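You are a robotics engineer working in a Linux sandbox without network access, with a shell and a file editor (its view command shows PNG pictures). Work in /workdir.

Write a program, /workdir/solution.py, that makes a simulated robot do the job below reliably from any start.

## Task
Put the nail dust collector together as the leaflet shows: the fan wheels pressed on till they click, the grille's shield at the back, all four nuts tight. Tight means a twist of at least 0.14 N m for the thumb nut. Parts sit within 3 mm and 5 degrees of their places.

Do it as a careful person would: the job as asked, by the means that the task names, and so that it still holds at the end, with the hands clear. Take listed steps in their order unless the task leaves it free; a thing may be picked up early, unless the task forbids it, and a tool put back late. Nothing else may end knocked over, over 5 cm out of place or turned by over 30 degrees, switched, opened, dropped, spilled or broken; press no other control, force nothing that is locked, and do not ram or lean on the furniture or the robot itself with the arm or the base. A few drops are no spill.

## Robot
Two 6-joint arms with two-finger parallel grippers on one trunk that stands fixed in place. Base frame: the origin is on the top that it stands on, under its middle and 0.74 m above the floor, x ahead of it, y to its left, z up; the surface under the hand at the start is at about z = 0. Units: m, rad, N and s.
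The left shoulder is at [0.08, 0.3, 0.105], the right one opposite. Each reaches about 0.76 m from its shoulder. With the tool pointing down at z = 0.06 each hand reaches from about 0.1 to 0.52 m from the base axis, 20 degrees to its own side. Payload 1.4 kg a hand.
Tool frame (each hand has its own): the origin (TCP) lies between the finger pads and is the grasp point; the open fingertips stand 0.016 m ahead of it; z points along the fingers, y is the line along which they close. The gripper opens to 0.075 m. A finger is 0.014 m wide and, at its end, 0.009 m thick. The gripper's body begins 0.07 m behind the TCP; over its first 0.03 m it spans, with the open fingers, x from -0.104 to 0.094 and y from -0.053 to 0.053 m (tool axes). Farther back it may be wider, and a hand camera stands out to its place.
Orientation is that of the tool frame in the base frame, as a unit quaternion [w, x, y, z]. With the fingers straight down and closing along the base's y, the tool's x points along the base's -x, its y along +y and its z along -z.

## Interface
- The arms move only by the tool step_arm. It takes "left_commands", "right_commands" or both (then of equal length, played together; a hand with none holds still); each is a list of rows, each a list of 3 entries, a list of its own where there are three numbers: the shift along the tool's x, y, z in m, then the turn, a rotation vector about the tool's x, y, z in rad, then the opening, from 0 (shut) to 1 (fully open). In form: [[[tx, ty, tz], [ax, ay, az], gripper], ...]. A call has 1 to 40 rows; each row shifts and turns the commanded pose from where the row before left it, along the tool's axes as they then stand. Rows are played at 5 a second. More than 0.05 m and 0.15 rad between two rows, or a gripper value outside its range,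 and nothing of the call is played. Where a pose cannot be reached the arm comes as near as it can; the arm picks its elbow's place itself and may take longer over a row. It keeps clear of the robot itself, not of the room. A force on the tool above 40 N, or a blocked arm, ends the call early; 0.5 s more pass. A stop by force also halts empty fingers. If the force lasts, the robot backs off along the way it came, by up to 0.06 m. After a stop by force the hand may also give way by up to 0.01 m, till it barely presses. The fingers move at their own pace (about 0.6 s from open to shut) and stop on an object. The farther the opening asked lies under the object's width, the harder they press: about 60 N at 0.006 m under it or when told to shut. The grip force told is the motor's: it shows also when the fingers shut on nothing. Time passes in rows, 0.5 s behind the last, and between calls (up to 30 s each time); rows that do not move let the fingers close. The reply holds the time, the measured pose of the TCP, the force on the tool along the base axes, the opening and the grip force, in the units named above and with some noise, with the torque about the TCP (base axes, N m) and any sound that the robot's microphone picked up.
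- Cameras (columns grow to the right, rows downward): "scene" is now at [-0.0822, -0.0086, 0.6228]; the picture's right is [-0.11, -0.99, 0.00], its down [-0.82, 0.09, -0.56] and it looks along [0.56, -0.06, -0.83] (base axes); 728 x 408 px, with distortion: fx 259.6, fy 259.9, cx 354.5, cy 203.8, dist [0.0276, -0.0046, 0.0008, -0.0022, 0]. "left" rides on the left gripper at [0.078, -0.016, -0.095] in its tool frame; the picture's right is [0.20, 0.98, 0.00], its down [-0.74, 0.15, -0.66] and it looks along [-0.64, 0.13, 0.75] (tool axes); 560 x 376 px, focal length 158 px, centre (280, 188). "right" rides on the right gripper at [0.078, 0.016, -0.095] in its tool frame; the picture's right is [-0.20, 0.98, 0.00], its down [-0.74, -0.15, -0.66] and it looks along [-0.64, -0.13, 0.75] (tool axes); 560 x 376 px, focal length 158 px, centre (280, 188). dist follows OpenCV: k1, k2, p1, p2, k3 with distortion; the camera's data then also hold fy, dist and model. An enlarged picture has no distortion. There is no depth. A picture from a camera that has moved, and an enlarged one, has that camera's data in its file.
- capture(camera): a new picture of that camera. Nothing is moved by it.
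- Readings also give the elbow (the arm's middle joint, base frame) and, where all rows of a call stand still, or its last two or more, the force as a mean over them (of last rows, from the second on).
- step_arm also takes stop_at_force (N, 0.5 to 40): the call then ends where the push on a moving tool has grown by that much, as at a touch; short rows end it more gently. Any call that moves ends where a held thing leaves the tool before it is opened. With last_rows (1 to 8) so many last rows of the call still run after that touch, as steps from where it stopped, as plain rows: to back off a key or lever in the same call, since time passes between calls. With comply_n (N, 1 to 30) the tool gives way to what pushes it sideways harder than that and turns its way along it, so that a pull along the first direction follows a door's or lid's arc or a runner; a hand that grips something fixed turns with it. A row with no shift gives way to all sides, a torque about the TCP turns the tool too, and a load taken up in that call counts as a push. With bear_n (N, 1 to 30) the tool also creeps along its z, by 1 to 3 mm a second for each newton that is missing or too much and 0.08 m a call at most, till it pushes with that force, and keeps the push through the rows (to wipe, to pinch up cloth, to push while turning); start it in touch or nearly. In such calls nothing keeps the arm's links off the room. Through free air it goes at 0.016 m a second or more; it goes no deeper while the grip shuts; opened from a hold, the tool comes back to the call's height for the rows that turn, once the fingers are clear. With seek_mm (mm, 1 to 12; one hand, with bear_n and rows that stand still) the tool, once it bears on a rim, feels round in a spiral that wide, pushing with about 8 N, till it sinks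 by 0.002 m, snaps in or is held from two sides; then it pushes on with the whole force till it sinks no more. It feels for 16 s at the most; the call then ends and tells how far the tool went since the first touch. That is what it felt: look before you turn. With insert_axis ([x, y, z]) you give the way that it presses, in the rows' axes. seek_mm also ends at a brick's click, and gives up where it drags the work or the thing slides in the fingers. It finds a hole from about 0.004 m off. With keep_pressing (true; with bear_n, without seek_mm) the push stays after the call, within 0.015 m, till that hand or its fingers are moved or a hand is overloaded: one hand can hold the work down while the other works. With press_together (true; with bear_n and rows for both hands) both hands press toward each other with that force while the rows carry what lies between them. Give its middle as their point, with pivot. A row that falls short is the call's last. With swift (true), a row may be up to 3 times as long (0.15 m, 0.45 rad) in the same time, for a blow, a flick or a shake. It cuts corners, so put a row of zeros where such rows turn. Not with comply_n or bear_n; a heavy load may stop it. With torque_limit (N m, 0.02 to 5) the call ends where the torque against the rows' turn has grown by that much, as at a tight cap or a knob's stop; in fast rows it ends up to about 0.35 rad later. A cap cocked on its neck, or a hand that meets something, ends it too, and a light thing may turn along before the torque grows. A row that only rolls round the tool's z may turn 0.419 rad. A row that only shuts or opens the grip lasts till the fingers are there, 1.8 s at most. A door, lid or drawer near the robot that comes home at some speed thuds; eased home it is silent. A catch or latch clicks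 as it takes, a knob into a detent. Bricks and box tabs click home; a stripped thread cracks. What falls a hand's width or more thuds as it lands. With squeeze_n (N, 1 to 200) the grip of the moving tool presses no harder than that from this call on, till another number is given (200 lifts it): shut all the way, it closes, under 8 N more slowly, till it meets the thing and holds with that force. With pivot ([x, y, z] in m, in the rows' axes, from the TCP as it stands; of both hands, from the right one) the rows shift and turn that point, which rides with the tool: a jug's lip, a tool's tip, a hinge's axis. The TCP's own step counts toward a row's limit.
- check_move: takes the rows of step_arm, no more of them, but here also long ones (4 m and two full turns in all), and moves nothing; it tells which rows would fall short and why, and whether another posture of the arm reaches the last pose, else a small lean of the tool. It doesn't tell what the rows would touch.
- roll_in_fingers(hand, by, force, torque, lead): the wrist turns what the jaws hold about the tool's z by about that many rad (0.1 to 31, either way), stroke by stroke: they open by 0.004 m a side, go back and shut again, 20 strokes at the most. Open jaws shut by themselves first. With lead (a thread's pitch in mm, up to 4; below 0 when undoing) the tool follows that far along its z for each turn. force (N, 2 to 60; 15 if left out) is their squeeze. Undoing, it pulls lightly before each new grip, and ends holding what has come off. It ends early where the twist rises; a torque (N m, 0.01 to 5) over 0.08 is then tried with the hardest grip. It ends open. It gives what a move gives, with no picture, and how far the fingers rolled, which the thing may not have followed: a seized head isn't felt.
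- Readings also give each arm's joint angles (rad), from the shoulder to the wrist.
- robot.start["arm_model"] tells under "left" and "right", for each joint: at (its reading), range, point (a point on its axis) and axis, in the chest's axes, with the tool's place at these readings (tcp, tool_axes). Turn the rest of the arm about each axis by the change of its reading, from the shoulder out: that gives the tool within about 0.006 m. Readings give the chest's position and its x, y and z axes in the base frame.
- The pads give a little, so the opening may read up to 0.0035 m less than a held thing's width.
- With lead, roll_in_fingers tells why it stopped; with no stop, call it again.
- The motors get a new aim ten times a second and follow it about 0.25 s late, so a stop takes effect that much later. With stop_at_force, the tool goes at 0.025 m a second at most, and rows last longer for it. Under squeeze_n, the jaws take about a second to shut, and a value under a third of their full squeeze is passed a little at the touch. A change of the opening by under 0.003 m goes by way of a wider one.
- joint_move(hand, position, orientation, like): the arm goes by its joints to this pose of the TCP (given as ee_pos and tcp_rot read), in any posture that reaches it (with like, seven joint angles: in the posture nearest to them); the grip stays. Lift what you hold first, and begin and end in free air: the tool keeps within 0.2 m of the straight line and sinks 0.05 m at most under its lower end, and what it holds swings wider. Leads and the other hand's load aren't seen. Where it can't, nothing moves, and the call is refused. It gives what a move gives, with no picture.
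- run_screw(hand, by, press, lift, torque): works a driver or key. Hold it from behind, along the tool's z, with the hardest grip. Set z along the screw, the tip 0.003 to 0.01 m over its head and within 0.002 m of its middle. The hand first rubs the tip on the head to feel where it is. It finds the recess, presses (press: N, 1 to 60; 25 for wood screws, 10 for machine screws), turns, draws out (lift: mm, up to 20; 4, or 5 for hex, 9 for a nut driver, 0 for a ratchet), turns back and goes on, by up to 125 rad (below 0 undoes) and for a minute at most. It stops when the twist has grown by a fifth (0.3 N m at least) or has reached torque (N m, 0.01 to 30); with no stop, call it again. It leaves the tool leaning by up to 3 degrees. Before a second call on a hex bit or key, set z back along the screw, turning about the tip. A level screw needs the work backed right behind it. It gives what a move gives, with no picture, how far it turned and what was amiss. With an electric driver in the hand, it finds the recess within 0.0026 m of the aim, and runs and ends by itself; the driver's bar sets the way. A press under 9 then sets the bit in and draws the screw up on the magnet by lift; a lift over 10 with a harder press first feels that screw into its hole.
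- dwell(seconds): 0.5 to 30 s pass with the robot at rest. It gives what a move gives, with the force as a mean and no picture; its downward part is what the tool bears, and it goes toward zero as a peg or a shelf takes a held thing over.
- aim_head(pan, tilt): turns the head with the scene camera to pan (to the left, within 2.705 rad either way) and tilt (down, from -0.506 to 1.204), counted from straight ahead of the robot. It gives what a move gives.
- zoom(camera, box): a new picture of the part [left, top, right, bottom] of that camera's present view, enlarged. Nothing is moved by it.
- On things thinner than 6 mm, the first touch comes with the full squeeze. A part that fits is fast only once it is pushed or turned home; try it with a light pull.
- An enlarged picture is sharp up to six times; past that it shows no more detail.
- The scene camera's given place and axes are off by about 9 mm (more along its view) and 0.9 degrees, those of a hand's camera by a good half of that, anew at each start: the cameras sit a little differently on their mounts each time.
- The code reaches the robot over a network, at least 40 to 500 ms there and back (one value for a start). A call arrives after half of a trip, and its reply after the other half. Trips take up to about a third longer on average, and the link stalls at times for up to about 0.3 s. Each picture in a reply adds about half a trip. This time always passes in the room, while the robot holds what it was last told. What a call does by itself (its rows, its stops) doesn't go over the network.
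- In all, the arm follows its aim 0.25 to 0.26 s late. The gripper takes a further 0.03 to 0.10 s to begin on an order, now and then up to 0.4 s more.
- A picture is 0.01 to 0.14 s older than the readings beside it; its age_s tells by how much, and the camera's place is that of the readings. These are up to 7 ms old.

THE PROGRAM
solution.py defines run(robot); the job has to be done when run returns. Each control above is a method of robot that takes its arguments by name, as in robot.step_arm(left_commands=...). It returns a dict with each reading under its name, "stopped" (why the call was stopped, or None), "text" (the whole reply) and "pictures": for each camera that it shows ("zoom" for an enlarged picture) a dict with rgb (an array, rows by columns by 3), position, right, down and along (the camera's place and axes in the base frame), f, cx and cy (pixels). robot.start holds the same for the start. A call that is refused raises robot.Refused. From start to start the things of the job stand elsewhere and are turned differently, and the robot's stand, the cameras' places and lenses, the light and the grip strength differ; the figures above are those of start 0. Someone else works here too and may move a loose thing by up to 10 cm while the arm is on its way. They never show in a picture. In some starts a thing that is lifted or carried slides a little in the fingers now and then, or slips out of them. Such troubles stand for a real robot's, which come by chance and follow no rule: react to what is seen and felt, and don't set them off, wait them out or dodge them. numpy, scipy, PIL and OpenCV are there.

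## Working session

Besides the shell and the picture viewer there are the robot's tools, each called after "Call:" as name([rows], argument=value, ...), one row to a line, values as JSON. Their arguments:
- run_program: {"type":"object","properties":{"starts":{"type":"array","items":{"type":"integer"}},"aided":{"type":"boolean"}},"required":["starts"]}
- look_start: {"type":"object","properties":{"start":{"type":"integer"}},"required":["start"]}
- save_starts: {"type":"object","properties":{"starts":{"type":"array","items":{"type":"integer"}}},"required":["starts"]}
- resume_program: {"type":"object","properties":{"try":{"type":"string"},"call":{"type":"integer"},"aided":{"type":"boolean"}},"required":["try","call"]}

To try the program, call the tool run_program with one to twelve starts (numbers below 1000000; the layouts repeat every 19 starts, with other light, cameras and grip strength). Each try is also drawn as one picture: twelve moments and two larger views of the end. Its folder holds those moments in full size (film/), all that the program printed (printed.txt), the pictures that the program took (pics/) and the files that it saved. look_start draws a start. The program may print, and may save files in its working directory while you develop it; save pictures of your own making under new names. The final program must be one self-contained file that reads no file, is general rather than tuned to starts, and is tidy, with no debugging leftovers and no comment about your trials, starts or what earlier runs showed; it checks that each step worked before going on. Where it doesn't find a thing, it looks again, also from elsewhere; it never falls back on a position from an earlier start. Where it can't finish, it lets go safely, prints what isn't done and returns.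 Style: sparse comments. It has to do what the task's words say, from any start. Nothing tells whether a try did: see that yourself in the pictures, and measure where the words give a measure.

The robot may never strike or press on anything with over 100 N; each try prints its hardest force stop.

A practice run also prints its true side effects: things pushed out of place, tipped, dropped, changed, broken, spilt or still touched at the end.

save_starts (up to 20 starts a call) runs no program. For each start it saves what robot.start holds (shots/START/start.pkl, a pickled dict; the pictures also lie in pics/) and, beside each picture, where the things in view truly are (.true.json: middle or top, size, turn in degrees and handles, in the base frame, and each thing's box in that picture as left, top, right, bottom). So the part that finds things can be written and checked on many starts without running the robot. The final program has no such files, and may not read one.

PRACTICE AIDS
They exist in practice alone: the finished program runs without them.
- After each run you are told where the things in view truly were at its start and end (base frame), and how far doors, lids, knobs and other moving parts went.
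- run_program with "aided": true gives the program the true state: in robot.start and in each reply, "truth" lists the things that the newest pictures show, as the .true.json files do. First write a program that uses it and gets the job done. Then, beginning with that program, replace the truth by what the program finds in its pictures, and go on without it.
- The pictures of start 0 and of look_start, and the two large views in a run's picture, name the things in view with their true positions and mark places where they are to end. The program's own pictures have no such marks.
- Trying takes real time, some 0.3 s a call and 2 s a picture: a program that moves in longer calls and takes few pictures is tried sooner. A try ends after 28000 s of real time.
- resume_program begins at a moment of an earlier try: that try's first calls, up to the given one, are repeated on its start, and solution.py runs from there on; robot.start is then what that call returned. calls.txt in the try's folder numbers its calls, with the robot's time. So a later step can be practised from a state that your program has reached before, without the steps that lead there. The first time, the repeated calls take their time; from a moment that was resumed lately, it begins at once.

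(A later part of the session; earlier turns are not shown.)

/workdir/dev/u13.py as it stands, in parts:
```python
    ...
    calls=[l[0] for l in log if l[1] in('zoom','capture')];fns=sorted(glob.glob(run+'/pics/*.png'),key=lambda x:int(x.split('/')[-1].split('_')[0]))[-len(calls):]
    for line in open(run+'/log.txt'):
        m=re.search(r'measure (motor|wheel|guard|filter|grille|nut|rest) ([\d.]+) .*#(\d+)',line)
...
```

```bash
cd /workdir; cat src/s2_shapes.py src/s4_arm.py
```

```text
# ---------------------------------------------------------------- shapes of the parts

class Shape:
    """Upright boxes (x, y, width, depth, top) and discs (x, y, diameter, top) in mm; later ones override earlier."""

    def __init__(self, *prisms, slatted=False):
        self.prisms, self.slatted = [np.array(p, float) * MM for p in prisms], slatted
        self.top = max(p[-1] for p in self.prisms)
        self.half = np.max([np.abs(p[:2]) + (p[2:4] if len(p) == 5 else p[2]) / 2 for p in self.prisms], 0)
        self.round = len(self.prisms[0]) == 4

    def height(self, xy):
        h = np.zeros(xy.shape[:-1])
        for p in self.prisms:
            dx, dy = np.abs(xy[..., 0] - p[0]), np.abs(xy[..., 1] - p[1])
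            h[np.hypot(dx, dy) < p[2] / 2 if len(p) == 4 else (dx < p[2] / 2) & (dy < p[3] / 2)] = p[-1]
        return h

    @cached_property
    def grid(self):
        gx, gy = (np.arange(-h - MM, h + MM, MM / 2) for h in self.half)
        return self.height(np.stack(np.meshgrid(gx, gy, indexing='ij'), -1))

    def lookup(self, xy):
        i = np.clip(np.rint((xy + self.half + MM) / (MM / 2)).astype(int), 0, np.array(self.grid.shape) - 1)
        return self.grid[i[..., 0], i[..., 1]]

    @cached_property
    def sole(self):
        gx, gy = (np.linspace(-h, h, int(h / .008) + 3) for h in self.half)
        xy = np.stack(np.meshgrid(gx, gy), -1).reshape(-1, 2)
        if self.round:
            xy = unit(xy) * np.abs(xy).max(1, keepdims=True)
        return np.c_[xy, np.zeros(len(xy))]

    @cached_property
    def skin(self):
        return np.vstack([self.sole, self.edges[::5, :3]])

    @staticmethod
    def upright_edge(xy, low, high):
        z = np.linspace(low, high, max(0, int((high - low) / MM)) + 2)[2:-2]
        return np.c_[np.tile(xy, (len(z), 1)), z, np.tile([0, 0, 1, 1], (len(z), 1))]

    @cached_property
    def edges(self):
        """Rows of point, direction and the height of the wall that stands on the edge (1 where none does)."""
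        edges = []
        for p in self.prisms:
            if len(p) == 4:
                a = np.linspace(0, 2 * np.pi, max(24, int(2 * np.pi * p[2] / MM)), endpoint=False)
                out = np.c_[np.cos(a), np.sin(a)]
                xy = p[:2] + out * p[2] / 2
            else:
                xy, out = [], []
                for n in np.array([[1., 0], [0, 1], [-1, 0], [0, -1]]):
                    t = n[::-1] * [-1, 1]
                    s = np.linspace(-1, 1, int(abs(t @ p[2:4]) / MM) + 2)[1:-1, None]
                    xy.append(p[:2] + (n + s * t) * p[2:4] / 2)
                    out.append(np.tile(n, (len(s), 1)))
                    corner = p[:2] + (n + t) * p[2:4] / 2
                    h = np.sort(self.height(corner + np.array([[1, 1], [1, -1], [-1, 1], [-1, -1]]) * .2 * MM))
                    edges.append(self.upright_edge(corner, *(h[2:] if h[3] - h[2] > h[1] - h[0] else h[:2])))
                xy, out = np.vstack(xy), np.vstack(out)
            inner, outer = self.height(xy - out * .2 * MM), self.height(xy + out * .2 * MM)
            wall = np.abs(inner - outer)
            ok = (wall > .1 * MM) & (inner == p[-1])
            along = np.c_[-out[:, 1], out[:, 0], 0 * wall]
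            edges.append(np.c_[xy, np.maximum(inner, outer), along, np.ones(len(xy))][ok])
            edges.append(np.c_[xy, np.minimum(inner, outer), along, wall][ok])
        return np.vstack(edges)

    def outline(self, eye):
        edges = [self.edges]
        for p in self.prisms:
            d = eye[:2] - p[:2]
            if len(p) == 4 and np.hypot(*d) > p[2]:
                for a in np.arctan2(d[1], d[0]) + np.array([1, -1]) * np.arccos(p[2] / 2 / np.hypot(*d)):
                    n = np.array([np.cos(a), np.sin(a)])
                    heights = self.lookup(p[:2] + n * (p[2] / 2 + np.array([[.45], [-.45]]) * MM))
                    edges.append(self.upright_edge(p[:2] + n * p[2] / 2, *heights))
        return np.vstack(edges)

    def solid(self, X):
        return self.lookup(X[..., :2]) > np.maximum(X[..., 2], 0) + .4 * MM

    def hides(self, P, eye, skip=1.2 * MM):
        ray = unit(eye - P) + 1e-9
        a, b = (np.r_[-self.half, 0] - P) / ray, (np.r_[self.half, self.top] - P) / ray
        near, far = np.maximum(np.minimum(a, b).max(1), skip), np.maximum(a, b).min(1)
        hit = np.flatnonzero(far > near)
        s = near[hit, None] + (far - near)[hit, None] * np.linspace(0, 1, 40) ** 1.5
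        X = P[hit, None] + ray[hit, None] * s[..., None]
        hidden = np.zeros(len(P), bool)
        hidden[hit] = self.solid(X).any(1)
        return hidden


def ring(diameter, z):
    a = np.linspace(0, 2 * np.pi, 96, endpoint=False)
    return np.c_[np.cos(a) * diameter / 2, np.sin(a) * diameter / 2, 0 * a + z, -np.sin(a), np.cos(a), 0 * a, 0 * a + 1]


def silhouette(skin, eye):
    X = (skin - eye) @ np.linalg.svd([skin.mean(0) - eye])[2].T
    hull = skin[cv2.convexHull((X[:, 1:] / X[:, :1]).astype(np.float32), returnPoints=False).ravel()]
    steps = np.roll(hull, -1, 0) - hull
    counts = (np.linalg.norm(steps, axis=1) / MM * 2).astype(int) + 1
    P = np.vstack([a + np.outer(np.arange(n) / n, step) for a, step, n in zip(hull, steps, counts)])
    return np.c_[P, np.repeat(unit(steps), counts, 0), np.ones(len(P))]


class Knob(Shape):
    """Too dark to show more than its outline, which begins at the height of its underside."""

    def __init__(self, underside, *discs):
        super().__init__(*discs)
        self.rings = np.array([ring(self.prisms[0][2], underside * MM)] + [ring(*p[2:]) for p in self.prisms])

    def outline(self, eye):
        return silhouette(np.vstack(self.rings)[:, :3], eye)


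class FallenKnob(Knob):
    """Tipped over, it also shows its faces and the boss that it stood on."""
    BOSS, UNDERSIDE, BORE = 12 * MM, 4.6 * MM, 5 * MM

    def __init__(self, *discs):
        super().__init__(self.UNDERSIDE / MM, *discs)
        self.boss = np.vstack([ring(self.BOSS, 0), ring(self.BOSS, self.UNDERSIDE)])[:, :3]
        self.skin = np.vstack([self.boss, *self.rings[..., :3]])

    def outline(self, eye):
        faces = [ring(self.BOSS, 0), ring(self.BORE, 0)] * int(eye[2] < 0) + [self.rings[-1]] * int(eye[2] > self.top)
        return np.vstack([super().outline(eye), silhouette(self.boss, eye), *faces, *self.rings[:int(eye[2] < 0)]])

    def solid(self, X):
        within = (X[..., 2] > self.UNDERSIDE + .4 * MM) | (np.hypot(X[..., 0], X[..., 1]) < self.BOSS / 2 - .4 * MM)
        return super().solid(X) & within


class Cushion(Shape):
    """A rounded block on a plate."""

    def __init__(self, plate, radii, top, powers):
        super().__init__((0, 0, 2 * radii[0], 2 * radii[1], top - 5), (0, 0, 1.8 * radii[0], 1.6 * radii[1], top))
        self.plate, self.radii, self.powers = Shape((0, 0, *plate)), np.array(radii) * MM, powers
        self.middle = (top - radii[2]) * MM * UP
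        a, b = np.meshgrid(np.linspace(0, 2 * np.pi, 73), np.linspace(-1.5, 1.5, 31))
        rays = np.dstack([np.cos(a) * np.cos(b), np.sin(a) * np.cos(b), np.sin(b)]).reshape(-1, 3) * self.radii
        self.skin = self.middle + rays / self.gauge(self.middle + rays)[:, None]

    def gauge(self, X, inset=0.):
        (x, y, z), (m, n) = np.moveaxis(np.abs(X - self.middle) / (self.radii - inset), -1, 0), self.powers
        return ((x ** m + y ** m) ** (n / m) + z ** n) ** (1 / n)

    def solid(self, X):
        return self.plate.solid(X) | (self.gauge(X, .25 * MM) < 1)

    def outline(self, eye):
        return np.vstack([self.plate.edges, silhouette(self.skin, eye)])


WELLS = [(-43.4, 29.5), (43.4, 29.5)]
STUDS = [(x, 29.5 + y) for x in (-98, 98) for y in (-36, 36)]
PINS = [*[(x, y, 4.6, 78.5) for x, y in STUDS], (-60, -57, 8, 46.4), (60, -57, 8, 46.4)]
SHAPES = {
    'case': Shape((0, -53.1, 220, 58.6, 42), (0, 29.3, 220, 106.2, 64.8), (0, 29.5, 171.5, 85.7, 41.4),
                  *[(x, y, d, z) for x, y in WELLS for d, z in ((78, 5.5), (43.1, 16.4), (36.1, 7.7))], *PINS),
    'closed': Shape((0, -53.1, 220, 58.6, 42), (0, 29.4, 220.6, 106.8, 64.8), (0, 29.4, 220, 106, 67.8),
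                    (0, 29.5, 172, 86, 67.5), (0, 78.3, 100, 3.2, 92.8), *PINS),
    'motor': Shape((0, 0, 31.8, 18.6), (0, 0, 26.7, 19.7), (0, 0, 10, 19.9), (0, 0, 4.8, 27.5)),
    'wheel': Shape((0, 0, 73, 6.4), (0, 0, 70.1, 6.2), (0, 0, 23.3, 16)),
    'guard': Shape((0, 0, 169.6, 83.7, 2.8), (0, 0, 5.2, 83.7, 22)),
    'filter': Shape((0, 0, 78.4, 83.2, 8.8), (0, 0, 74.3, 78.4, 8.6), (0, 0, 6.2, 40.3, 20.3)),
    'grille': Shape((0, 0, 220, 106, 3), (0, 0, 172, 86, 2.7), (0, 48.8, 100, 3.2, 28),
                    *[(x, y - 29.5, 6.4, 0) for x, y in STUDS] * 3, slatted=True),
    'nut': Knob(5.3, (0, 0, 21.5, 14.7), (0, 0, 20.2, 16.5)),
    'rest': Cushion((192, 41.7, 13), (98.2, 22.5, 13.2), 35.4, (6.2, 3.7)),
    'leaflet': Shape(*[(4, 4 * i, 436, 193 - 8 * i, 14.5 * i + 6) for i in range(19)]),
}
FALLEN = dict(SHAPES, nut=FallenKnob((0, 0, 21.5, 15.3), (0, 0, 19.6, 16.5)))
# The parts that may come to rest any way up.
TUMBLERS = 'motor', 'nut'


# ---------------------------------------------------------------- the arm

OPEN = .075
CAMERA = pose([.07785, .01628, -.09543], rot(rotvec(np.array(
    [[-.20294, -.73871, -.64275], [.97919, -.1531, -.13321], [0, -.65641, .75441]]))))
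RUN_UP = np.array([.015, -.04, -.035, .035, .03, .03])
STIFFNESS = np.array([80, 80, 80, 10, 10, 10])
FRICTION = np.array([4, 10, 6, 7, 7, 8]) * 1e-3


class Trouble(Exception):
    pass


class Slipped(Trouble):
    pass


def lead(q, force):
    """How far the aim must lead the joints for the tool to exert a force."""
    T, points, axes = chain(q)
    return np.cross(axes, T[:3, 3] - points) @ force / STIFFNESS


class Arm:
    """Joint angles are true ones (reading plus calibrated error), apart from aim, which the motors are given."""

    def __init__(self, robot):
        self.robot = robot
        self.offset, self.mount = np.zeros(6), CAMERA
        self.lag = FRICTION * np.sign(RUN_UP)
        self.opening, self.heard = OPEN, ''
        self.read(robot.start)
        self.aim = self.reading.copy()

    def read(self, reply):
        self.reply = reply
        self.gap = reply['right_finger_gap']
        self.heard += ' '.join(re.findall(r'heard: (.*)', reply['text']))
        q = np.delete(reply['right_joint angles'], 2)
        T, points, axes = chain(q)
        # The position is given more finely than the angles.
        J = np.cross(axes, T[:3, 3] - points).T
        self.reading = q + J.T @ np.linalg.solve(J @ J.T + .06 * np.eye(3), reply['right_ee_pos'] + STAND - T[:3, 3])
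        return reply

    def error(self, q):
        return self.offset + sag(q)

    @property
    def q(self):
        return self.reading + self.error(self.reading)

    @property
    def tool(self):
        return fk(self.q)

    @property
    def target(self):
        return self.aim + self.error(self.aim)

    def rows(self, aims, opening):
        poses = [fk(q) for q in [self.aim, *aims]]
        steps = [untwist(inv(a) @ b) for a, b in zip(poses, poses[1:])]
        return [[s[:3].tolist(), s[3:].tolist(), float(np.clip(opening / OPEN, 0, 1))] for s in steps]

    def refusals(self, path, opening):
        """Asks the controller which postures of a path it would not reach."""
        rows = self.rows([q - self.error(q) for q in path], opening)
        short = re.search(r'fall short: row ([\d, ]+)', self.robot.check_move(right_commands=rows)['text'])
        return [int(n) - 1 for n in re.findall(r'\d+', short[1])] if short else []

    def allows_path(self, path):
        return not self.refusals(path[::-(len(path) // 39 + 1)][::-1], self.opening)

    def allows(self, q, opening):
        path = [*np.linspace(self.target, above(q, .12), 8)[1:], above(q, .04), q + RUN_UP, q - self.lag]
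        return max(self.refusals(path, opening), default=0) < len(path) - 3

    def play(self, aims, **options):
        """One row for each aim, or more where it is far; returns why the motion was stopped, if it was."""
        fine, most = [self.aim], np.array([.04, .138]) * (3 if 'swift' in options else 1)
        for aim in aims:
            step = np.linalg.norm(untwist(inv(fk(fine[-1])) @ fk(aim)).reshape(2, 3), axis=1)
            fine += list(np.linspace(fine[-1], aim, int((step / most).max()) + 2)[1:])
        for first in range(1, len(fine), 40):
            batch = fine[first:first + 40]
            self.read(self.robot.step_arm(right_commands=self.rows(batch, self.opening), **options))
            self.aim = batch[-1]
            if self.reply['stopped']:
                self.aim = self.reading.copy()
                return self.reply['stopped']

    def fell_short(self):
        """Where the controller cuts a move short, its commanded pose no longer matches the aim."""
        miss = np.linalg.norm(untwist(inv(fk(self.aim)) @ fk(self.reading)).reshape(2, 3), axis=1)
        short = np.abs(self.reading - self.aim).max() > .04 and np.any(miss > [.012, .04])
        if short:
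            note('fell short', (self.reading - self.aim) / DEG)
            self.resync()
        return short

    def resync(self):
        """Sets the commanded pose to the measured one."""
        self.aim, self.lag = self.reading.copy(), FRICTION * np.sign(RUN_UP)
        T = fk(self.aim)
        turn = rotvec(T[:3, :3])
        angle = np.linalg.norm(turn)
        try:
            self.read(self.robot.joint_move(
                hand='right', position=(T[:3, 3] - STAND).tolist(), like=np.insert(self.aim, 2, 0).tolist(),
                orientation=np.r_[np.cos(angle / 2), unit(turn) * np.sin(angle / 2)].tolist()))
        except self.robot.Refused:
            self.shift(-.02 * UP, stop_at_force=1)

    def follow(self, path, pace=.03, **options):
        """Goes through the postures with about pace metres a row."""
        knots = np.array([self.aim] + [q - self.error(q) for q in path])
        fine = np.vstack([knots[:1]] + [np.linspace(a, b, int(np.abs(b - a).max() / .1) + 2)[1:]
                                        for a, b in zip(knots, knots[1:])])
        poses = [fk(q) for q in fine]
        steps = np.array([untwist(inv(a) @ b) for a, b in zip(poses, poses[1:])])
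        cost = np.max([np.linalg.norm(steps[:, :3], axis=1) / pace,
                       np.linalg.norm(steps[:, 3:], axis=1) / min(.135, 8 * pace),
                       np.abs(np.diff(fine, axis=0)).max(1) / .2], 0)
        time = np.r_[0, np.cumsum(cost + 1e-6)]
        at = np.linspace(0, time[-1], int(time[-1]) + 2)[1:]
        return self.play(np.array([np.interp(at, time, column) for column in fine.T]).T, **options)

    def shift(self, step, pace=.01, **options):
        """Moves the aim along a straight line, or as nearly so as the joints allow."""
        count = int(np.linalg.norm(step) / .008) + 1
        path = [self.target]
        for _ in range(count):
            path.append(shifted(path[-1], np.asarray(step) / count))
        return self.follow(path[1:], pace, **options)

    def grip(self, opening, squeeze=200):
        self.opening = opening
        return self.play([self.aim], squeeze_n=squeeze)

    def settle(self, goal, points=((0, 0, 0),), tolerance=.7 * MM, tries=8):
        """Friction stops each joint short of its aim, so it always runs up from the same side and is corrected."""
        want = move(fk(goal), points)
        for attempt in range(tries):
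            aim = goal - self.error(goal) - self.lag
            if np.abs(aim + RUN_UP - self.aim).max() > .07:
                self.follow([goal + RUN_UP], .015)
            self.play([aim + RUN_UP * k for k in (.5, 1, 1, 2 / 3, 1 / 3, 0)])
            self.lag = np.clip(self.lag + (self.q - goal) * (.6 if attempt else .9), -.025, .025)
            miss = np.abs((move(self.tool, points) - want) * [1, 1, .5]).max()
            if miss < tolerance * (1 + attempt / 8):
                break
            if attempt == 2 and miss > .004:
                note('resync', round(miss / MM, 1))
                self.resync()
        return miss

    def look(self, points=None, margin=.015):
        """A hand camera picture, enlarged to take in the given points."""
        camera = self.tool @ self.mount
        box = None
        if points is not None:
            whole = View(self.robot.start['pictures']['right'])
            X = move(inv(camera), points)
            u = whole.project(X)
            rim = (margin * whole.f / np.maximum(X[:, 2:], .03))
            low, high = np.maximum((u - rim).min(0), 0), np.minimum((u + rim).max(0), whole.size)
            half = whole.size / 2 * np.clip(((high - low) / whole.size).max(), 1 / 4.5, 1)
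            middle = np.clip((low + high) / 2, half, whole.size - half)
            if half[0] < .42 * whole.size[0]:
                box = np.r_[middle - half, middle + half].tolist()
        if box:
            view = View(self.robot.zoom(camera='right', box=box)['pictures']['zoom'])
        else:
            view = View(self.robot.capture(camera='right')['pictures']['right'])
        view.T = camera
        for side in (-1, 1):
            finger = [(x, side * (self.gap / MM / 2 + y), z)
                      for z, xs, ys in ((18, (-9, 9), (0, 5)), (-20, (-45, 14), (0, 10)), (-66, (-70, 17), (0, 27)))
                      for x in xs for y in ys]
            view.cover(move(inv(self.mount), np.array(finger) * MM))
        return view
```

```bash
cd /workdir; cat src/s5_world.py src/s8_plan.py
```

```text
# ---------------------------------------------------------------- the things on the table

# With the shoulder farther back than this, the elbow would near the wall behind the robot.
FARTHEST_BACK = -.7


class Thing:
    def __init__(self, kind, T):
        self.kind, self.shape, self.T = kind, SHAPES[kind], T
        self.seat, self.fast, self.turned, self.stud = None, False, 0., None
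        self.doubtful = False

    @property
    def astray(self):
        """Whether it is loose and does not stand level on the table."""
        return self.seat is None and (abs(self.T[2, 3]) > 1e-6 or lean_of(self.T) > .01)

    @property
    def leeway(self):
        """How much wider than the part the fingers open."""
        return .016 if self.astray else .022

    @property
    def middle(self):
        return move(self.T, self.shape.top / 2 * UP)

    def corners(self, T=None):
        x, y = self.shape.half
        box = [(a, b, c) for a in (-x, x) for b in (-y, y) for c in (0, self.shape.top)]
        return move(self.T if T is None else T, box)


class Relief:
    """Heights over the table, spread sideways by a margin, with headroom over the loose parts."""
    CELL, LOW, SIZE = .002, np.array([-.3, -1.]), np.array([640, 760])

    def __init__(self, things, fixed=None, margin=0., headroom=0.):
        self.map = np.zeros(self.SIZE, np.float32) if fixed is None else fixed.copy()
        for thing in things:
            corners = thing.corners()
            (i, j), (k, m) = self.cell(corners.min(0)), self.cell(corners.max(0)) + 2
            xy = self.LOW + self.CELL * np.stack(np.mgrid[i:k, j:m], -1)
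            h = thing.shape.height(move(inv(levelled(thing.T)), np.dstack([xy, 0 * xy[..., 0]]))[..., :2])
            base = thing.T[2, 3] + headroom * (thing.seat is None and thing.kind != 'case')
            patch = self.map[i:k, j:m]
            patch[:] = np.maximum(patch, np.where(h > 0, h + base, 0)[:patch.shape[0], :patch.shape[1]])
        size = 2 * int(round(margin / self.CELL)) + 1
        self.map = cv2.dilate(self.map, cv2.getStructuringElement(cv2.MORPH_ELLIPSE, (size, size)))

    @classmethod
    def cell(cls, P):
        return np.clip(np.rint((P[..., :2] - cls.LOW) / cls.CELL).astype(int), 0, cls.SIZE - 1)

    def at(self, P):
        i = self.cell(P)
        return self.map[i[..., 0], i[..., 1]]

    def clearance(self, P):
        return (P[..., 2] - self.at(P)).min(-1)


def robot_relief(arm):
    """The arm's own foot, the idle hand and the camera's pole, the last also where the controller takes it to be."""
    q = np.array([1.4, -.1, 2.1, 1.1, 1.57, 0])
    error = (move(fk(q + arm.error(q)), -.085 * UP) - move(fk(q), -.085 * UP) + STAND)[:2]
    foot, heights = FOOT + STAND[:2], np.zeros(Relief.SIZE, np.float32)
    discs = [(foot + [0, y], .04, .012) for y in (-.065, -.03, .03, .065)]
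    discs += [((0, 0), .04, .1), (error, .048, .115), (foot, .045, .12), ((0, 0), .025, .7), (error, .03, .7)]
    for xy, radius, height in discs:
        cv2.circle(heights, Relief.cell(np.array(xy))[::-1].tolist(), int(radius / Relief.CELL), height, -1)
    heights[:Relief.cell(np.array([.52, 0]))[0], Relief.cell(np.array([0, .23]))[1]:] = .7
    return heights


def arm_points(q, hand):
    """Points on the hand and the links, and the shoulder's place and axis."""
    T, joints, axes = chain(q)
    links = np.vstack([np.linspace(joints[1], joints[2], 7)[3:], np.linspace(joints[2], joints[3], 6), joints[4:]])
    behind = np.cross(UP, axes[1])
    around = [axes[1] * a + behind * b - .035 * UP for a, b in ((-.04, 0), (0, -.04), (.04, 0), (0, .04))]
    return np.vstack([move(T, hand), *[links + step for step in around]]), joints[1], axes[1]


def fold(q, hand):
    """How near the hand comes to the upper arm."""
    T, joints, _ = chain(q)
    P, upper_arm = move(T, hand) - joints[1], joints[2] - joints[1]
    return np.linalg.norm(P - np.outer(np.clip(P @ upper_arm / (upper_arm @ upper_arm), 0, 1), upper_arm), axis=1).min()


def plan_travel(start, goal, hand, things, fixed, allows, room=.018):
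    """A way between two postures: the shoulder rises over the parts, and it bends round what is tall."""
    low, tight, wide = Relief(things, None, .012), Relief([], fixed, .002), Relief([], fixed, .026)
    lifts, random = np.arange(0, 1.1, .025), np.random.default_rng(0)
    farthest = min(FARTHEST_BACK, start[1], goal[1])

    def risk(P):
        return 9 * (low.clearance(P) < room) + 9 * (tight.clearance(P) < 0) + .3 * (wide.clearance(P) < room)

    def straight(a, b):
        length = max(np.linalg.norm(fk(a)[:3, 3] - fk(b)[:3, 3]) / .015, np.abs(b - a).max() / .08)
        return np.linspace(a, b, int(length) + 2)

    def least_lift(q):
        P, pivot, axis = arm_points(q, hand)
        turns = np.array([rot(-axis * lift).T for lift in lifts])
        return lifts[np.argmin(lifts + risk((P - pivot) @ turns + pivot))]

    def lifted(line):
        # The shoulder's angle follows the hull of its limits, so the arm rises once and comes down once.
        limit = line[:, 1] - [least_lift(q) for q in line]
        limit = np.minimum(limit, np.minimum(np.r_[limit[1:], limit[-1]], np.r_[limit[0], limit[:-1]]) + .01)
        hull = [0]
        while hull[-1] < len(line) - 1:
            i = hull[-1]
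            hull.append(i + 1 + int(np.argmin((limit[i + 1:] - limit[i]) / np.arange(1, len(line) - i))))
        line[:, 1] = np.maximum(np.interp(np.arange(len(line)), hull, limit[hull]), farthest)
        return line

    best = np.inf, np.inf, None
    for attempt in range(40):
        via = start + (goal - start) * random.uniform(-.1, 1.1, 6) + random.normal(size=6) * .007 * attempt
        via = np.clip(via, Q_LOW + .05, Q_HIGH - .05)
        line = lifted(np.vstack([straight(start, via), straight(via, goal)[1:]]) if attempt else straight(start, goal))
        danger = sum(risk(arm_points(q, hand)[0]) + 100 * max(.04 - fold(q, hand), 0) for q in line)
        if danger + .05 * len(line) < best[0] and danger < 40:
            danger += 12 * (not allows(line))
            best = min(best, (danger + .05 * len(line), danger, line), key=lambda o: o[0])
        if best[1] < .06 * attempt + .01:
            break
    return best[2] if best[1] < 40 else None


# ---------------------------------------------------------------- grasps and places

TIP = .016
# Width between the pads, the point that they take (y, z), the top of what they take, and the ways they may close.
HOLDS = {
    'case': (10.4, (-18.6, 52), 65, (0, 180)),
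    'motor': (32, (0, 17), 20, range(0, 360, 15)),
    'wheel': (23.3, (0, 13), 16, range(0, 360, 15)),
    'guard': (5.2, (0, 12), 22, (90, 270)),
    'filter': (6.2, (0, 15.5), 21, (90, 270)),
    'grille': (3.2, (48.8, 12), 28, (0, 180)),
    'nut': (21.5, (0, 9), 16, range(0, 360, 15)),
    'rest': (46, (0, 25), 36, (0, 180)),
}
# Places in the case, how far above its place a part first meets the case, and from how far it may slide home.
SEATS = {
    'motor': ([(x, y, 5.4) for x, y in WELLS], 11, 2.5),
    'wheel': ([(x, y, 23) for x, y in WELLS], 10, 2),
    'guard': ([(0, 29.5, 40)], 24.8, 0),
    'filter': ([(-43.6, 29.5, 43), (43.6, 29.5, 43)], 21.8, 0),
    'grille': ([(0, 29.5, 64.8)], 14.2, 0),
    'nut': ([(x, y, 67.8) for x, y in STUDS], 11.2, 5),
    'rest': ([(0, -57, 42.8)], 8, 0),
}
# The hand's tilt that keeps the fingers' broad backs off the wells.
TILTS = {'motor': -18, 'wheel': -8}
# Where the fingertips may press to drag a part.
PRESS = {
    'motor': [(0, 0, 27.5)],
    'wheel': [(0, 0, 16)],
    'guard': [(x, 0, 2.8) for x in (-68, -35, 35, 68)],
    'filter': [(x, y, 8.8) for x in (-15, 15) for y in (-12, 0, 12)],
    'grille': [(x, 0, 3) for x in (-70, 0, 70)],
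    'nut': [(0, 0, 16.4)],
    'rest': [(x, 0, 35) for x in (-60, -30, 0, 30, 60)],
}


def width_of(kind):
    return HOLDS[kind][0] * MM


def turns_of(kind, step=15):
    """The turns about its upright axis that leave a part looking the same."""
    if SHAPES[kind].round:
        return [flat(0, 0, a * DEG) for a in range(0, 360, step)]
    return [np.eye(4)] if kind in ONE_WAY else [np.eye(4), flat(0, 0, np.pi)]


def hold(kind, yaw, tilt, side=0.):
    """The tool's pose in the part's frame."""
    y, z = np.array(HOLDS[kind][1]) * MM
    # Long parts are taken off their middle, so that the camera sees their near end.
    aside = {'grille': .024, 'rest': .016}.get(kind, 0)
    return flat(0, y, yaw, z) @ pose([-aside, 0, 0], DOWN @ rot([0, tilt, 0]) @ rot([side, 0, 0])) @ pose((.005 - TIP) * UP)


def righted(kind, G):
    """A hold with its tilt cut down to what the hand can do at the table; a fallen part tips the rest of the way."""
    return hold(kind, np.arctan2(-G[0, 1], G[1, 1]), np.clip(np.arctan2(G[2, 0], -G[2, 2]), -36 * DEG, 20 * DEG))


def strain(q):
    """Grows as the joints near their limits."""
    room = np.minimum(q - Q_LOW, Q_HIGH - q) / [.3, .3, .5, .15, .3, .3]
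    return (np.maximum(1 - room, 0) ** 2).sum() * 2 + .15 * abs(q[5])


class Room:
    """Judges tool poses against the things that stand around."""

    def __init__(self, things, fixed, gap, margins=(.004, .008, .012)):
        self.tight = Relief(things, fixed, margins[0])
        self.wider = [Relief(things, fixed, margin, .006) for margin in margins[1:]]
        self.hand = hand_points(gap)
        self.sightline = np.linspace([0, 0, TIP], CAMERA[:3, 3], 12)

    def cost(self, T):
        q = ik(T)
        if q is None:
            return np.inf
        P, folded = arm_points(q, self.hand)[0], fold(q, self.hand)
        P[:, 2] -= .08 * np.clip(np.linalg.norm(P - T[:3, 3], axis=1) - .04, 0, .12)
        if folded < .03 or self.tight.clearance(P) < 0:
            return np.inf
        crowded = np.mean([relief.clearance(P) < 0 for relief in self.wider]) + 70 * max(.06 - folded, 0)
        return strain(q) + 1.5 * crowded + 2 * (self.tight.clearance(move(T, self.sightline)) < 0)


def near_robot(T):
    return np.hypot(*T[:2, 3]) < .19 or reach_of(T) < .18


def ranked_holds(kind, T, room, tilts=range(-40, 41, 8), sides=(0,)):
    """Feasible holds as (cost, tool pose in the part's frame), the cheapest first."""
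    options = []
    for penalty, tilt in sorted((abs(tilt - TILTS.get(kind, 0)) / 8 + 2 * (abs(tilt + 4) > 15), tilt) for tilt in tilts):
        if options and min(o[0] for o in options) < penalty - 2 and not near_robot(T):
            break
        for yaw, side in product(HOLDS[kind][3], sides):
            G = hold(kind, yaw * DEG, tilt * DEG, side * DEG)
            # A fallen part is taken with the pads side by side.
            slant = 0 if side else abs((T @ G)[2, 1])
            cost = room.cost(T @ G) + penalty + abs(side) / 8 + 8 * slant if slant < .45 else np.inf
            options += [(cost, G)] * int(cost < np.inf)
    return sorted(options, key=lambda o: o[0])


def fallen_holds(thing, room):
    """What has tipped over is taken at its middle, and so that the hand can turn it far towards upright."""
    kind, T = thing.kind, thing.T
    if kind not in TUMBLERS or lean_of(T) < 20 * DEG:
        return ranked_holds(kind, T, room)
    T = pose(np.maximum(thing.middle, [-np.inf, -np.inf, .0115]) - move(T, HOLDS[kind][1][1] * MM * UP)) @ T
    return [(cost, inv(thing.T) @ T @ G) for cost, G in ranked_holds(kind, T, room, range(-176, 177, 8))]


def best_turn(kind, place, G, room, step=15):
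    """The cost and pose of the easiest way to set a part, held by G, at a place."""
    tool = raised(place, SEATS[kind][2] * MM)
    return min([(room.cost(tool @ turn @ G), place @ turn) for turn in turns_of(kind, step)], key=lambda o: o[0])


def dip(q, depth):
    """The turn of the shoulder alone that lowers the tool by depth; the other joints then stay stuck where they are."""
    return SHOULDER * depth / max(reach_of(fk(q)) - .02, .1)


def lookouts(target, relief, distance, seed=0):
    """Postures from which the hand camera sees a point, as (cost, posture)."""
    random, hand, found = np.random.default_rng(seed), hand_points(OPEN), []
    facing = rot([0, 0, np.arctan2(*(target[:2] - FOOT)[::-1])])
    for side, lean, roll, u, v, far in random.uniform([-.7, -1.35, -1.9, -1, -.8, .85], [.7, .2, 1.9, 1, -.3, 1.25], (2500, 6)):
        R = facing @ rot([side, lean, 0]) @ DOWN @ rot([0, 0, roll])
        ray = CAMERA[:3, :3] @ unit([u, v, 1])
        slant = np.arccos(-R[2] @ ray)
        q = ik(pose(target - R @ (ray * far * distance + CAMERA[:3, 3]), R)) if slant < 1.05 else None
        if q is None or q[1] < FARTHEST_BACK or relief.clearance(arm_points(q, hand)[0]) < .035:
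            continue
        hidden = relief.clearance(target - np.outer(np.linspace(.25, 1, 10), R @ ray * distance)) < 0
        found.append((2 * slant ** 2 + u * u + 8 * (v + .5) ** 2 + 3 * hidden + strain(q) / 3, q))
        if len(found) == 70:
            break
    return found


def footprint(shape, T, margin=0.):
    if shape.round:
        a = np.linspace(0, 2 * np.pi, 12, endpoint=False)
        rim = np.c_[np.cos(a), np.sin(a)] * (shape.half + margin)
    else:
        rim = np.array([[1, 1], [1, -1], [-1, -1], [-1, 1]]) * (shape.half + margin)
    return move(T, np.c_[rim, np.zeros(len(rim))])[:, :2].astype(np.float32)


def overlap(a, b):
    return cv2.intersectConvexConvex(a / MM, b / MM)[0]


def inside(hull, points):
    return all(cv2.pointPolygonTest(hull, (float(x), float(y)), False) >= 0 for x, y in points)


def case_places(case, others, pinned, fixed, table):
    """Places for the case with every stud in easy reach, and the parts in the way of each; the best first."""
    options = []
    prints = [footprint(t.shape, t.T) for t in others]
    blocked = Relief([], fixed, .03)
    for reach in (.27, .29, .31, .33, .35):
        for bearing in np.arange(0, 56, 5) * DEG:
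            for flip in (0, np.pi):
                for skewed in (0, -12, 12, -24, 24):
                    T = flat(*polar(reach, bearing), bearing + np.pi / 2 + flip + skewed * DEG)
                    far = max(reach_of(T @ pose([x * MM, y * MM, 0])) for x, y in STUDS)
                    if far > .37 or not inside(table, footprint(case.shape, T)) or blocked.at(move(T, case.shape.sole)).any():
                        continue
                    area = footprint(case.shape, T, .022)
                    clash = [t for t, p in zip(others, prints) if overlap(area, p) > 0]
                    cost = (sum({'nut': 1, 'motor': 1, 'wheel': 1.3}.get(t.kind, 20) for t in clash) + abs(skewed) / 30
                            + abs(reach - .33) * 15 + abs(wrap(yaw_of(T) - yaw_of(case.T))) + (flip > 0))
                    options += [(cost, T, clash)] * (not any(t in pinned for t in clash))
    return sorted(options, key=lambda o: o[0])


def free_places(thing, others, fixed, table, keep_off=()):
    """Clear places on the table for a part as (cost, pose), the best first."""
    taken = (Relief(others, fixed).map > 0).astype(np.uint8)
    outside = np.ones_like(taken)
    cv2.fillConvexPoly(outside, Relief.cell(table)[:, ::-1].astype(np.int32), 0)
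    for area in keep_off:
        cv2.fillConvexPoly(taken, Relief.cell(area)[:, ::-1].astype(np.int32), 1)
    space = cv2.distanceTransform(1 - taken, cv2.DIST_L2, 3) * Relief.CELL
    space = np.minimum(space, cv2.distanceTransform(1 - outside, cv2.DIST_L2, 3) * Relief.CELL + .01) * (1 - outside)
    options = []
    for yaw in [0] if thing.shape.round else np.arange(0, 360, 20) * DEG:
        sole = thing.shape.sole[:, :2] @ rot([0, 0, yaw])[:2, :2].T
        for reach in np.arange(.17, .52, .02):
            for bearing in np.arange(-25, 115, 1.1 / reach) * DEG:
                xy = polar(reach, bearing)
                room = space[tuple(Relief.cell(sole + xy).T)].min()
                if room > .012 and np.hypot(*xy) > .13:
                    options.append((.05 / min(room, .04) + 4 * np.linalg.norm(xy - thing.T[:2, 3])
                                    + 25 * max(abs(reach - .32) - .06, 0) + 2 * (np.hypot(*xy) < .19), xy, yaw))
    return [(cost, flat(*xy, yaw)) for cost, xy, yaw in sorted(options, key=lambda o: o[0])[:400]]


def plan_drag(thing, others, fixed, table):
    """The shift that best brings a part to where it can be gripped."""
    relief = Relief(others, fixed, .008)
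    room = Room(others, fixed, width_of(thing.kind) + .025, (.008, .016))
    sole = move(thing.T, thing.shape.sole)
    options = []
    for turn in (np.arange(-80, 81, 10) if reach_of(thing.T) > .24 else np.arange(0, 360, 15)) * DEG:
        way = -rot([0, 0, bearing_of(thing.T) + turn])[0] * [1, -1, 0]
        bumps = 0
        for length in np.arange(.02, .33, .02):
            T = pose(way * length) @ thing.T
            heights = relief.at(sole + way * length)
            if heights.max() > .045 or not inside(table, [T[:2, 3]]):
                break
            bumps += np.mean(heights > 0)
            holds = ranked_holds(thing.kind, T, room, range(-32, 33, 8)) if reach_of(T) < .62 else []
            cost = holds[0][0] if holds else 8 + 40 * max(reach_of(T) - .45, 0)
            options.append((cost + 10 * length + 60 * bumps + 3 * (bumps > 0), way * length))
            if cost < 1:
                break
    return min(options, key=lambda o: o[0]) if options else (np.inf, None)


def plan_press(thing, step, room):
    """The pose from which the shut fingertips best press on a part to drag it."""
    options = []
    for point, side, tilt, roll in product(np.array(PRESS[thing.kind]) * MM, np.array([0, 20, -20, -40, -60]) * DEG,
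                                           np.arange(0, 70, 5) * DEG, (1.5, -1.5, 0)):
        touch = move(thing.T, point)
        R = rot([0, 0, bearing_of(thing.T) + side]) @ rot([0, -tilt, 0]) @ DOWN @ rot([0, 0, roll])
        T = pose(touch + (.001 + .009 * np.sin(tilt)) * UP - R[:, 2] * TIP, R)
        q = ik(T)
        if q is not None:
            # Swung far to the right, the shoulder comes close to the leaflet.
            options.append((2 * tilt + abs(side) + (roll == 0) + 20 * np.linalg.norm(touch[:2] - FOOT)
                            + 60 * np.hypot(*point[:2]) + 15 * max(-.42 - q[0], 0), T))
    best = np.inf, None
    for cost, T in sorted(options, key=lambda o: o[0]):
        if cost < best[0]:
            best = min(best, (cost + sum(room.cost(pose(step * k) @ T) for k in (0, .5, 1)), T), key=lambda o: o[0])
    return best[1]
```

```bash
cd /workdir; for f in runs/03[5-9]_*/log.txt runs/04[0-6]_*/log.txt; do awk -v f=$f '/at grasp/{k=$5; t=$2} /STOPPED.*left the tool/{print f, k, "grasp", t, "lost", $2, $7, $8}' $f; done | sed 's/runs\///; s/\/log.txt//'; ls runs | sed 's/_.*//' | uniq -c | tail -14
```

```text
038_start0 nut grasp 1278s lost 1516s row 13
038_start6 nut grasp 3137s lost 3382s row 10
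038_start6 nut grasp 3137s lost 3398s row 5
038_start6 rest grasp 4115s lost 4122s row 7
038_start8 nut grasp 1149s lost 1390s row 6
038_start8 nut grasp 1149s lost 1431s row 6
039_start11 motor grasp 277s lost 285s row 1
039_start15 nut grasp 864s lost 920s row 1
039_start15 nut grasp 864s lost 1090s row 11
039_start15 nut grasp 864s lost 1132s row 1
039_start15 nut grasp 864s lost 1178s row 4
039_start15 nut grasp 1222s lost 1354s row 1
039_start15 nut grasp 1222s lost 1469s row 31
039_start15 nut grasp 1222s lost 1484s row 4
039_start15 nut grasp 1222s lost 1510s row 20
039_start15 nut grasp 1222s lost 1520s row 5
039_start15 nut grasp 1222s lost 1533s row 5
039_start15 nut grasp 1222s lost 1560s row 17
039_start15 nut grasp 1222s lost 1585s row 3
039_start15 nut grasp 1222s lost 1595s row 4
039_start16 nut grasp 1317s lost 1398s row 8
039_start22 nut grasp 1387s lost 1500s row 1
039_start25 nut grasp 1012s lost 1118s row 7
039_start25 rest grasp 2092s lost 2484s row 6
040_start35 filter grasp 654s lost 660s row 10
040_start37 nut grasp 1840s lost 1995s row 1
040_start37 nut grasp 1840s lost 2185s row 1
040_start37 nut grasp 1840s lost 2195s row 1
040_start37 nut grasp 1840s lost 2308s row 1
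042_start58 wheel grasp 429s lost 441s row 4
042_start69 rest grasp 1847s lost 1854s row 11
042_start69 rest grasp 1892s lost 1964s row 5
043_start73 motor grasp 85s lost 90s row 6
043_start77 motor grasp 90s lost 94s row 4
044_start55 case grasp 197s lost 204s row 16
046_start100 grille grasp 434s lost 439s row 5
046_start105 filter grasp 688s lost 703s row 4
046_start105 filter grasp 757s lost 762s row 9
046_start111 case grasp 153s lost 158s row 10
046_start111 grille grasp 450s lost 467s row 6
046_start111 rest grasp 1955s lost 1961s row 9
046_start111 rest grasp 1995s lost 2004s row 21
046_start112 filter grasp 527s lost 534s row 11
046_start113 rest grasp 2205s lost 2250s row 6
046_start117 filter grasp 738s lost 746s row 19
046_start118 case grasp 187s lost 192s row 10
046_start118 filter grasp 814s lost 838s row 1
      1 033
      1 034
      1 035
      1 036
      1 037
     12 038
     12 039
     12 040
      1 041
     12 042
     12 043
     12 044
     12 045
     12 046
```

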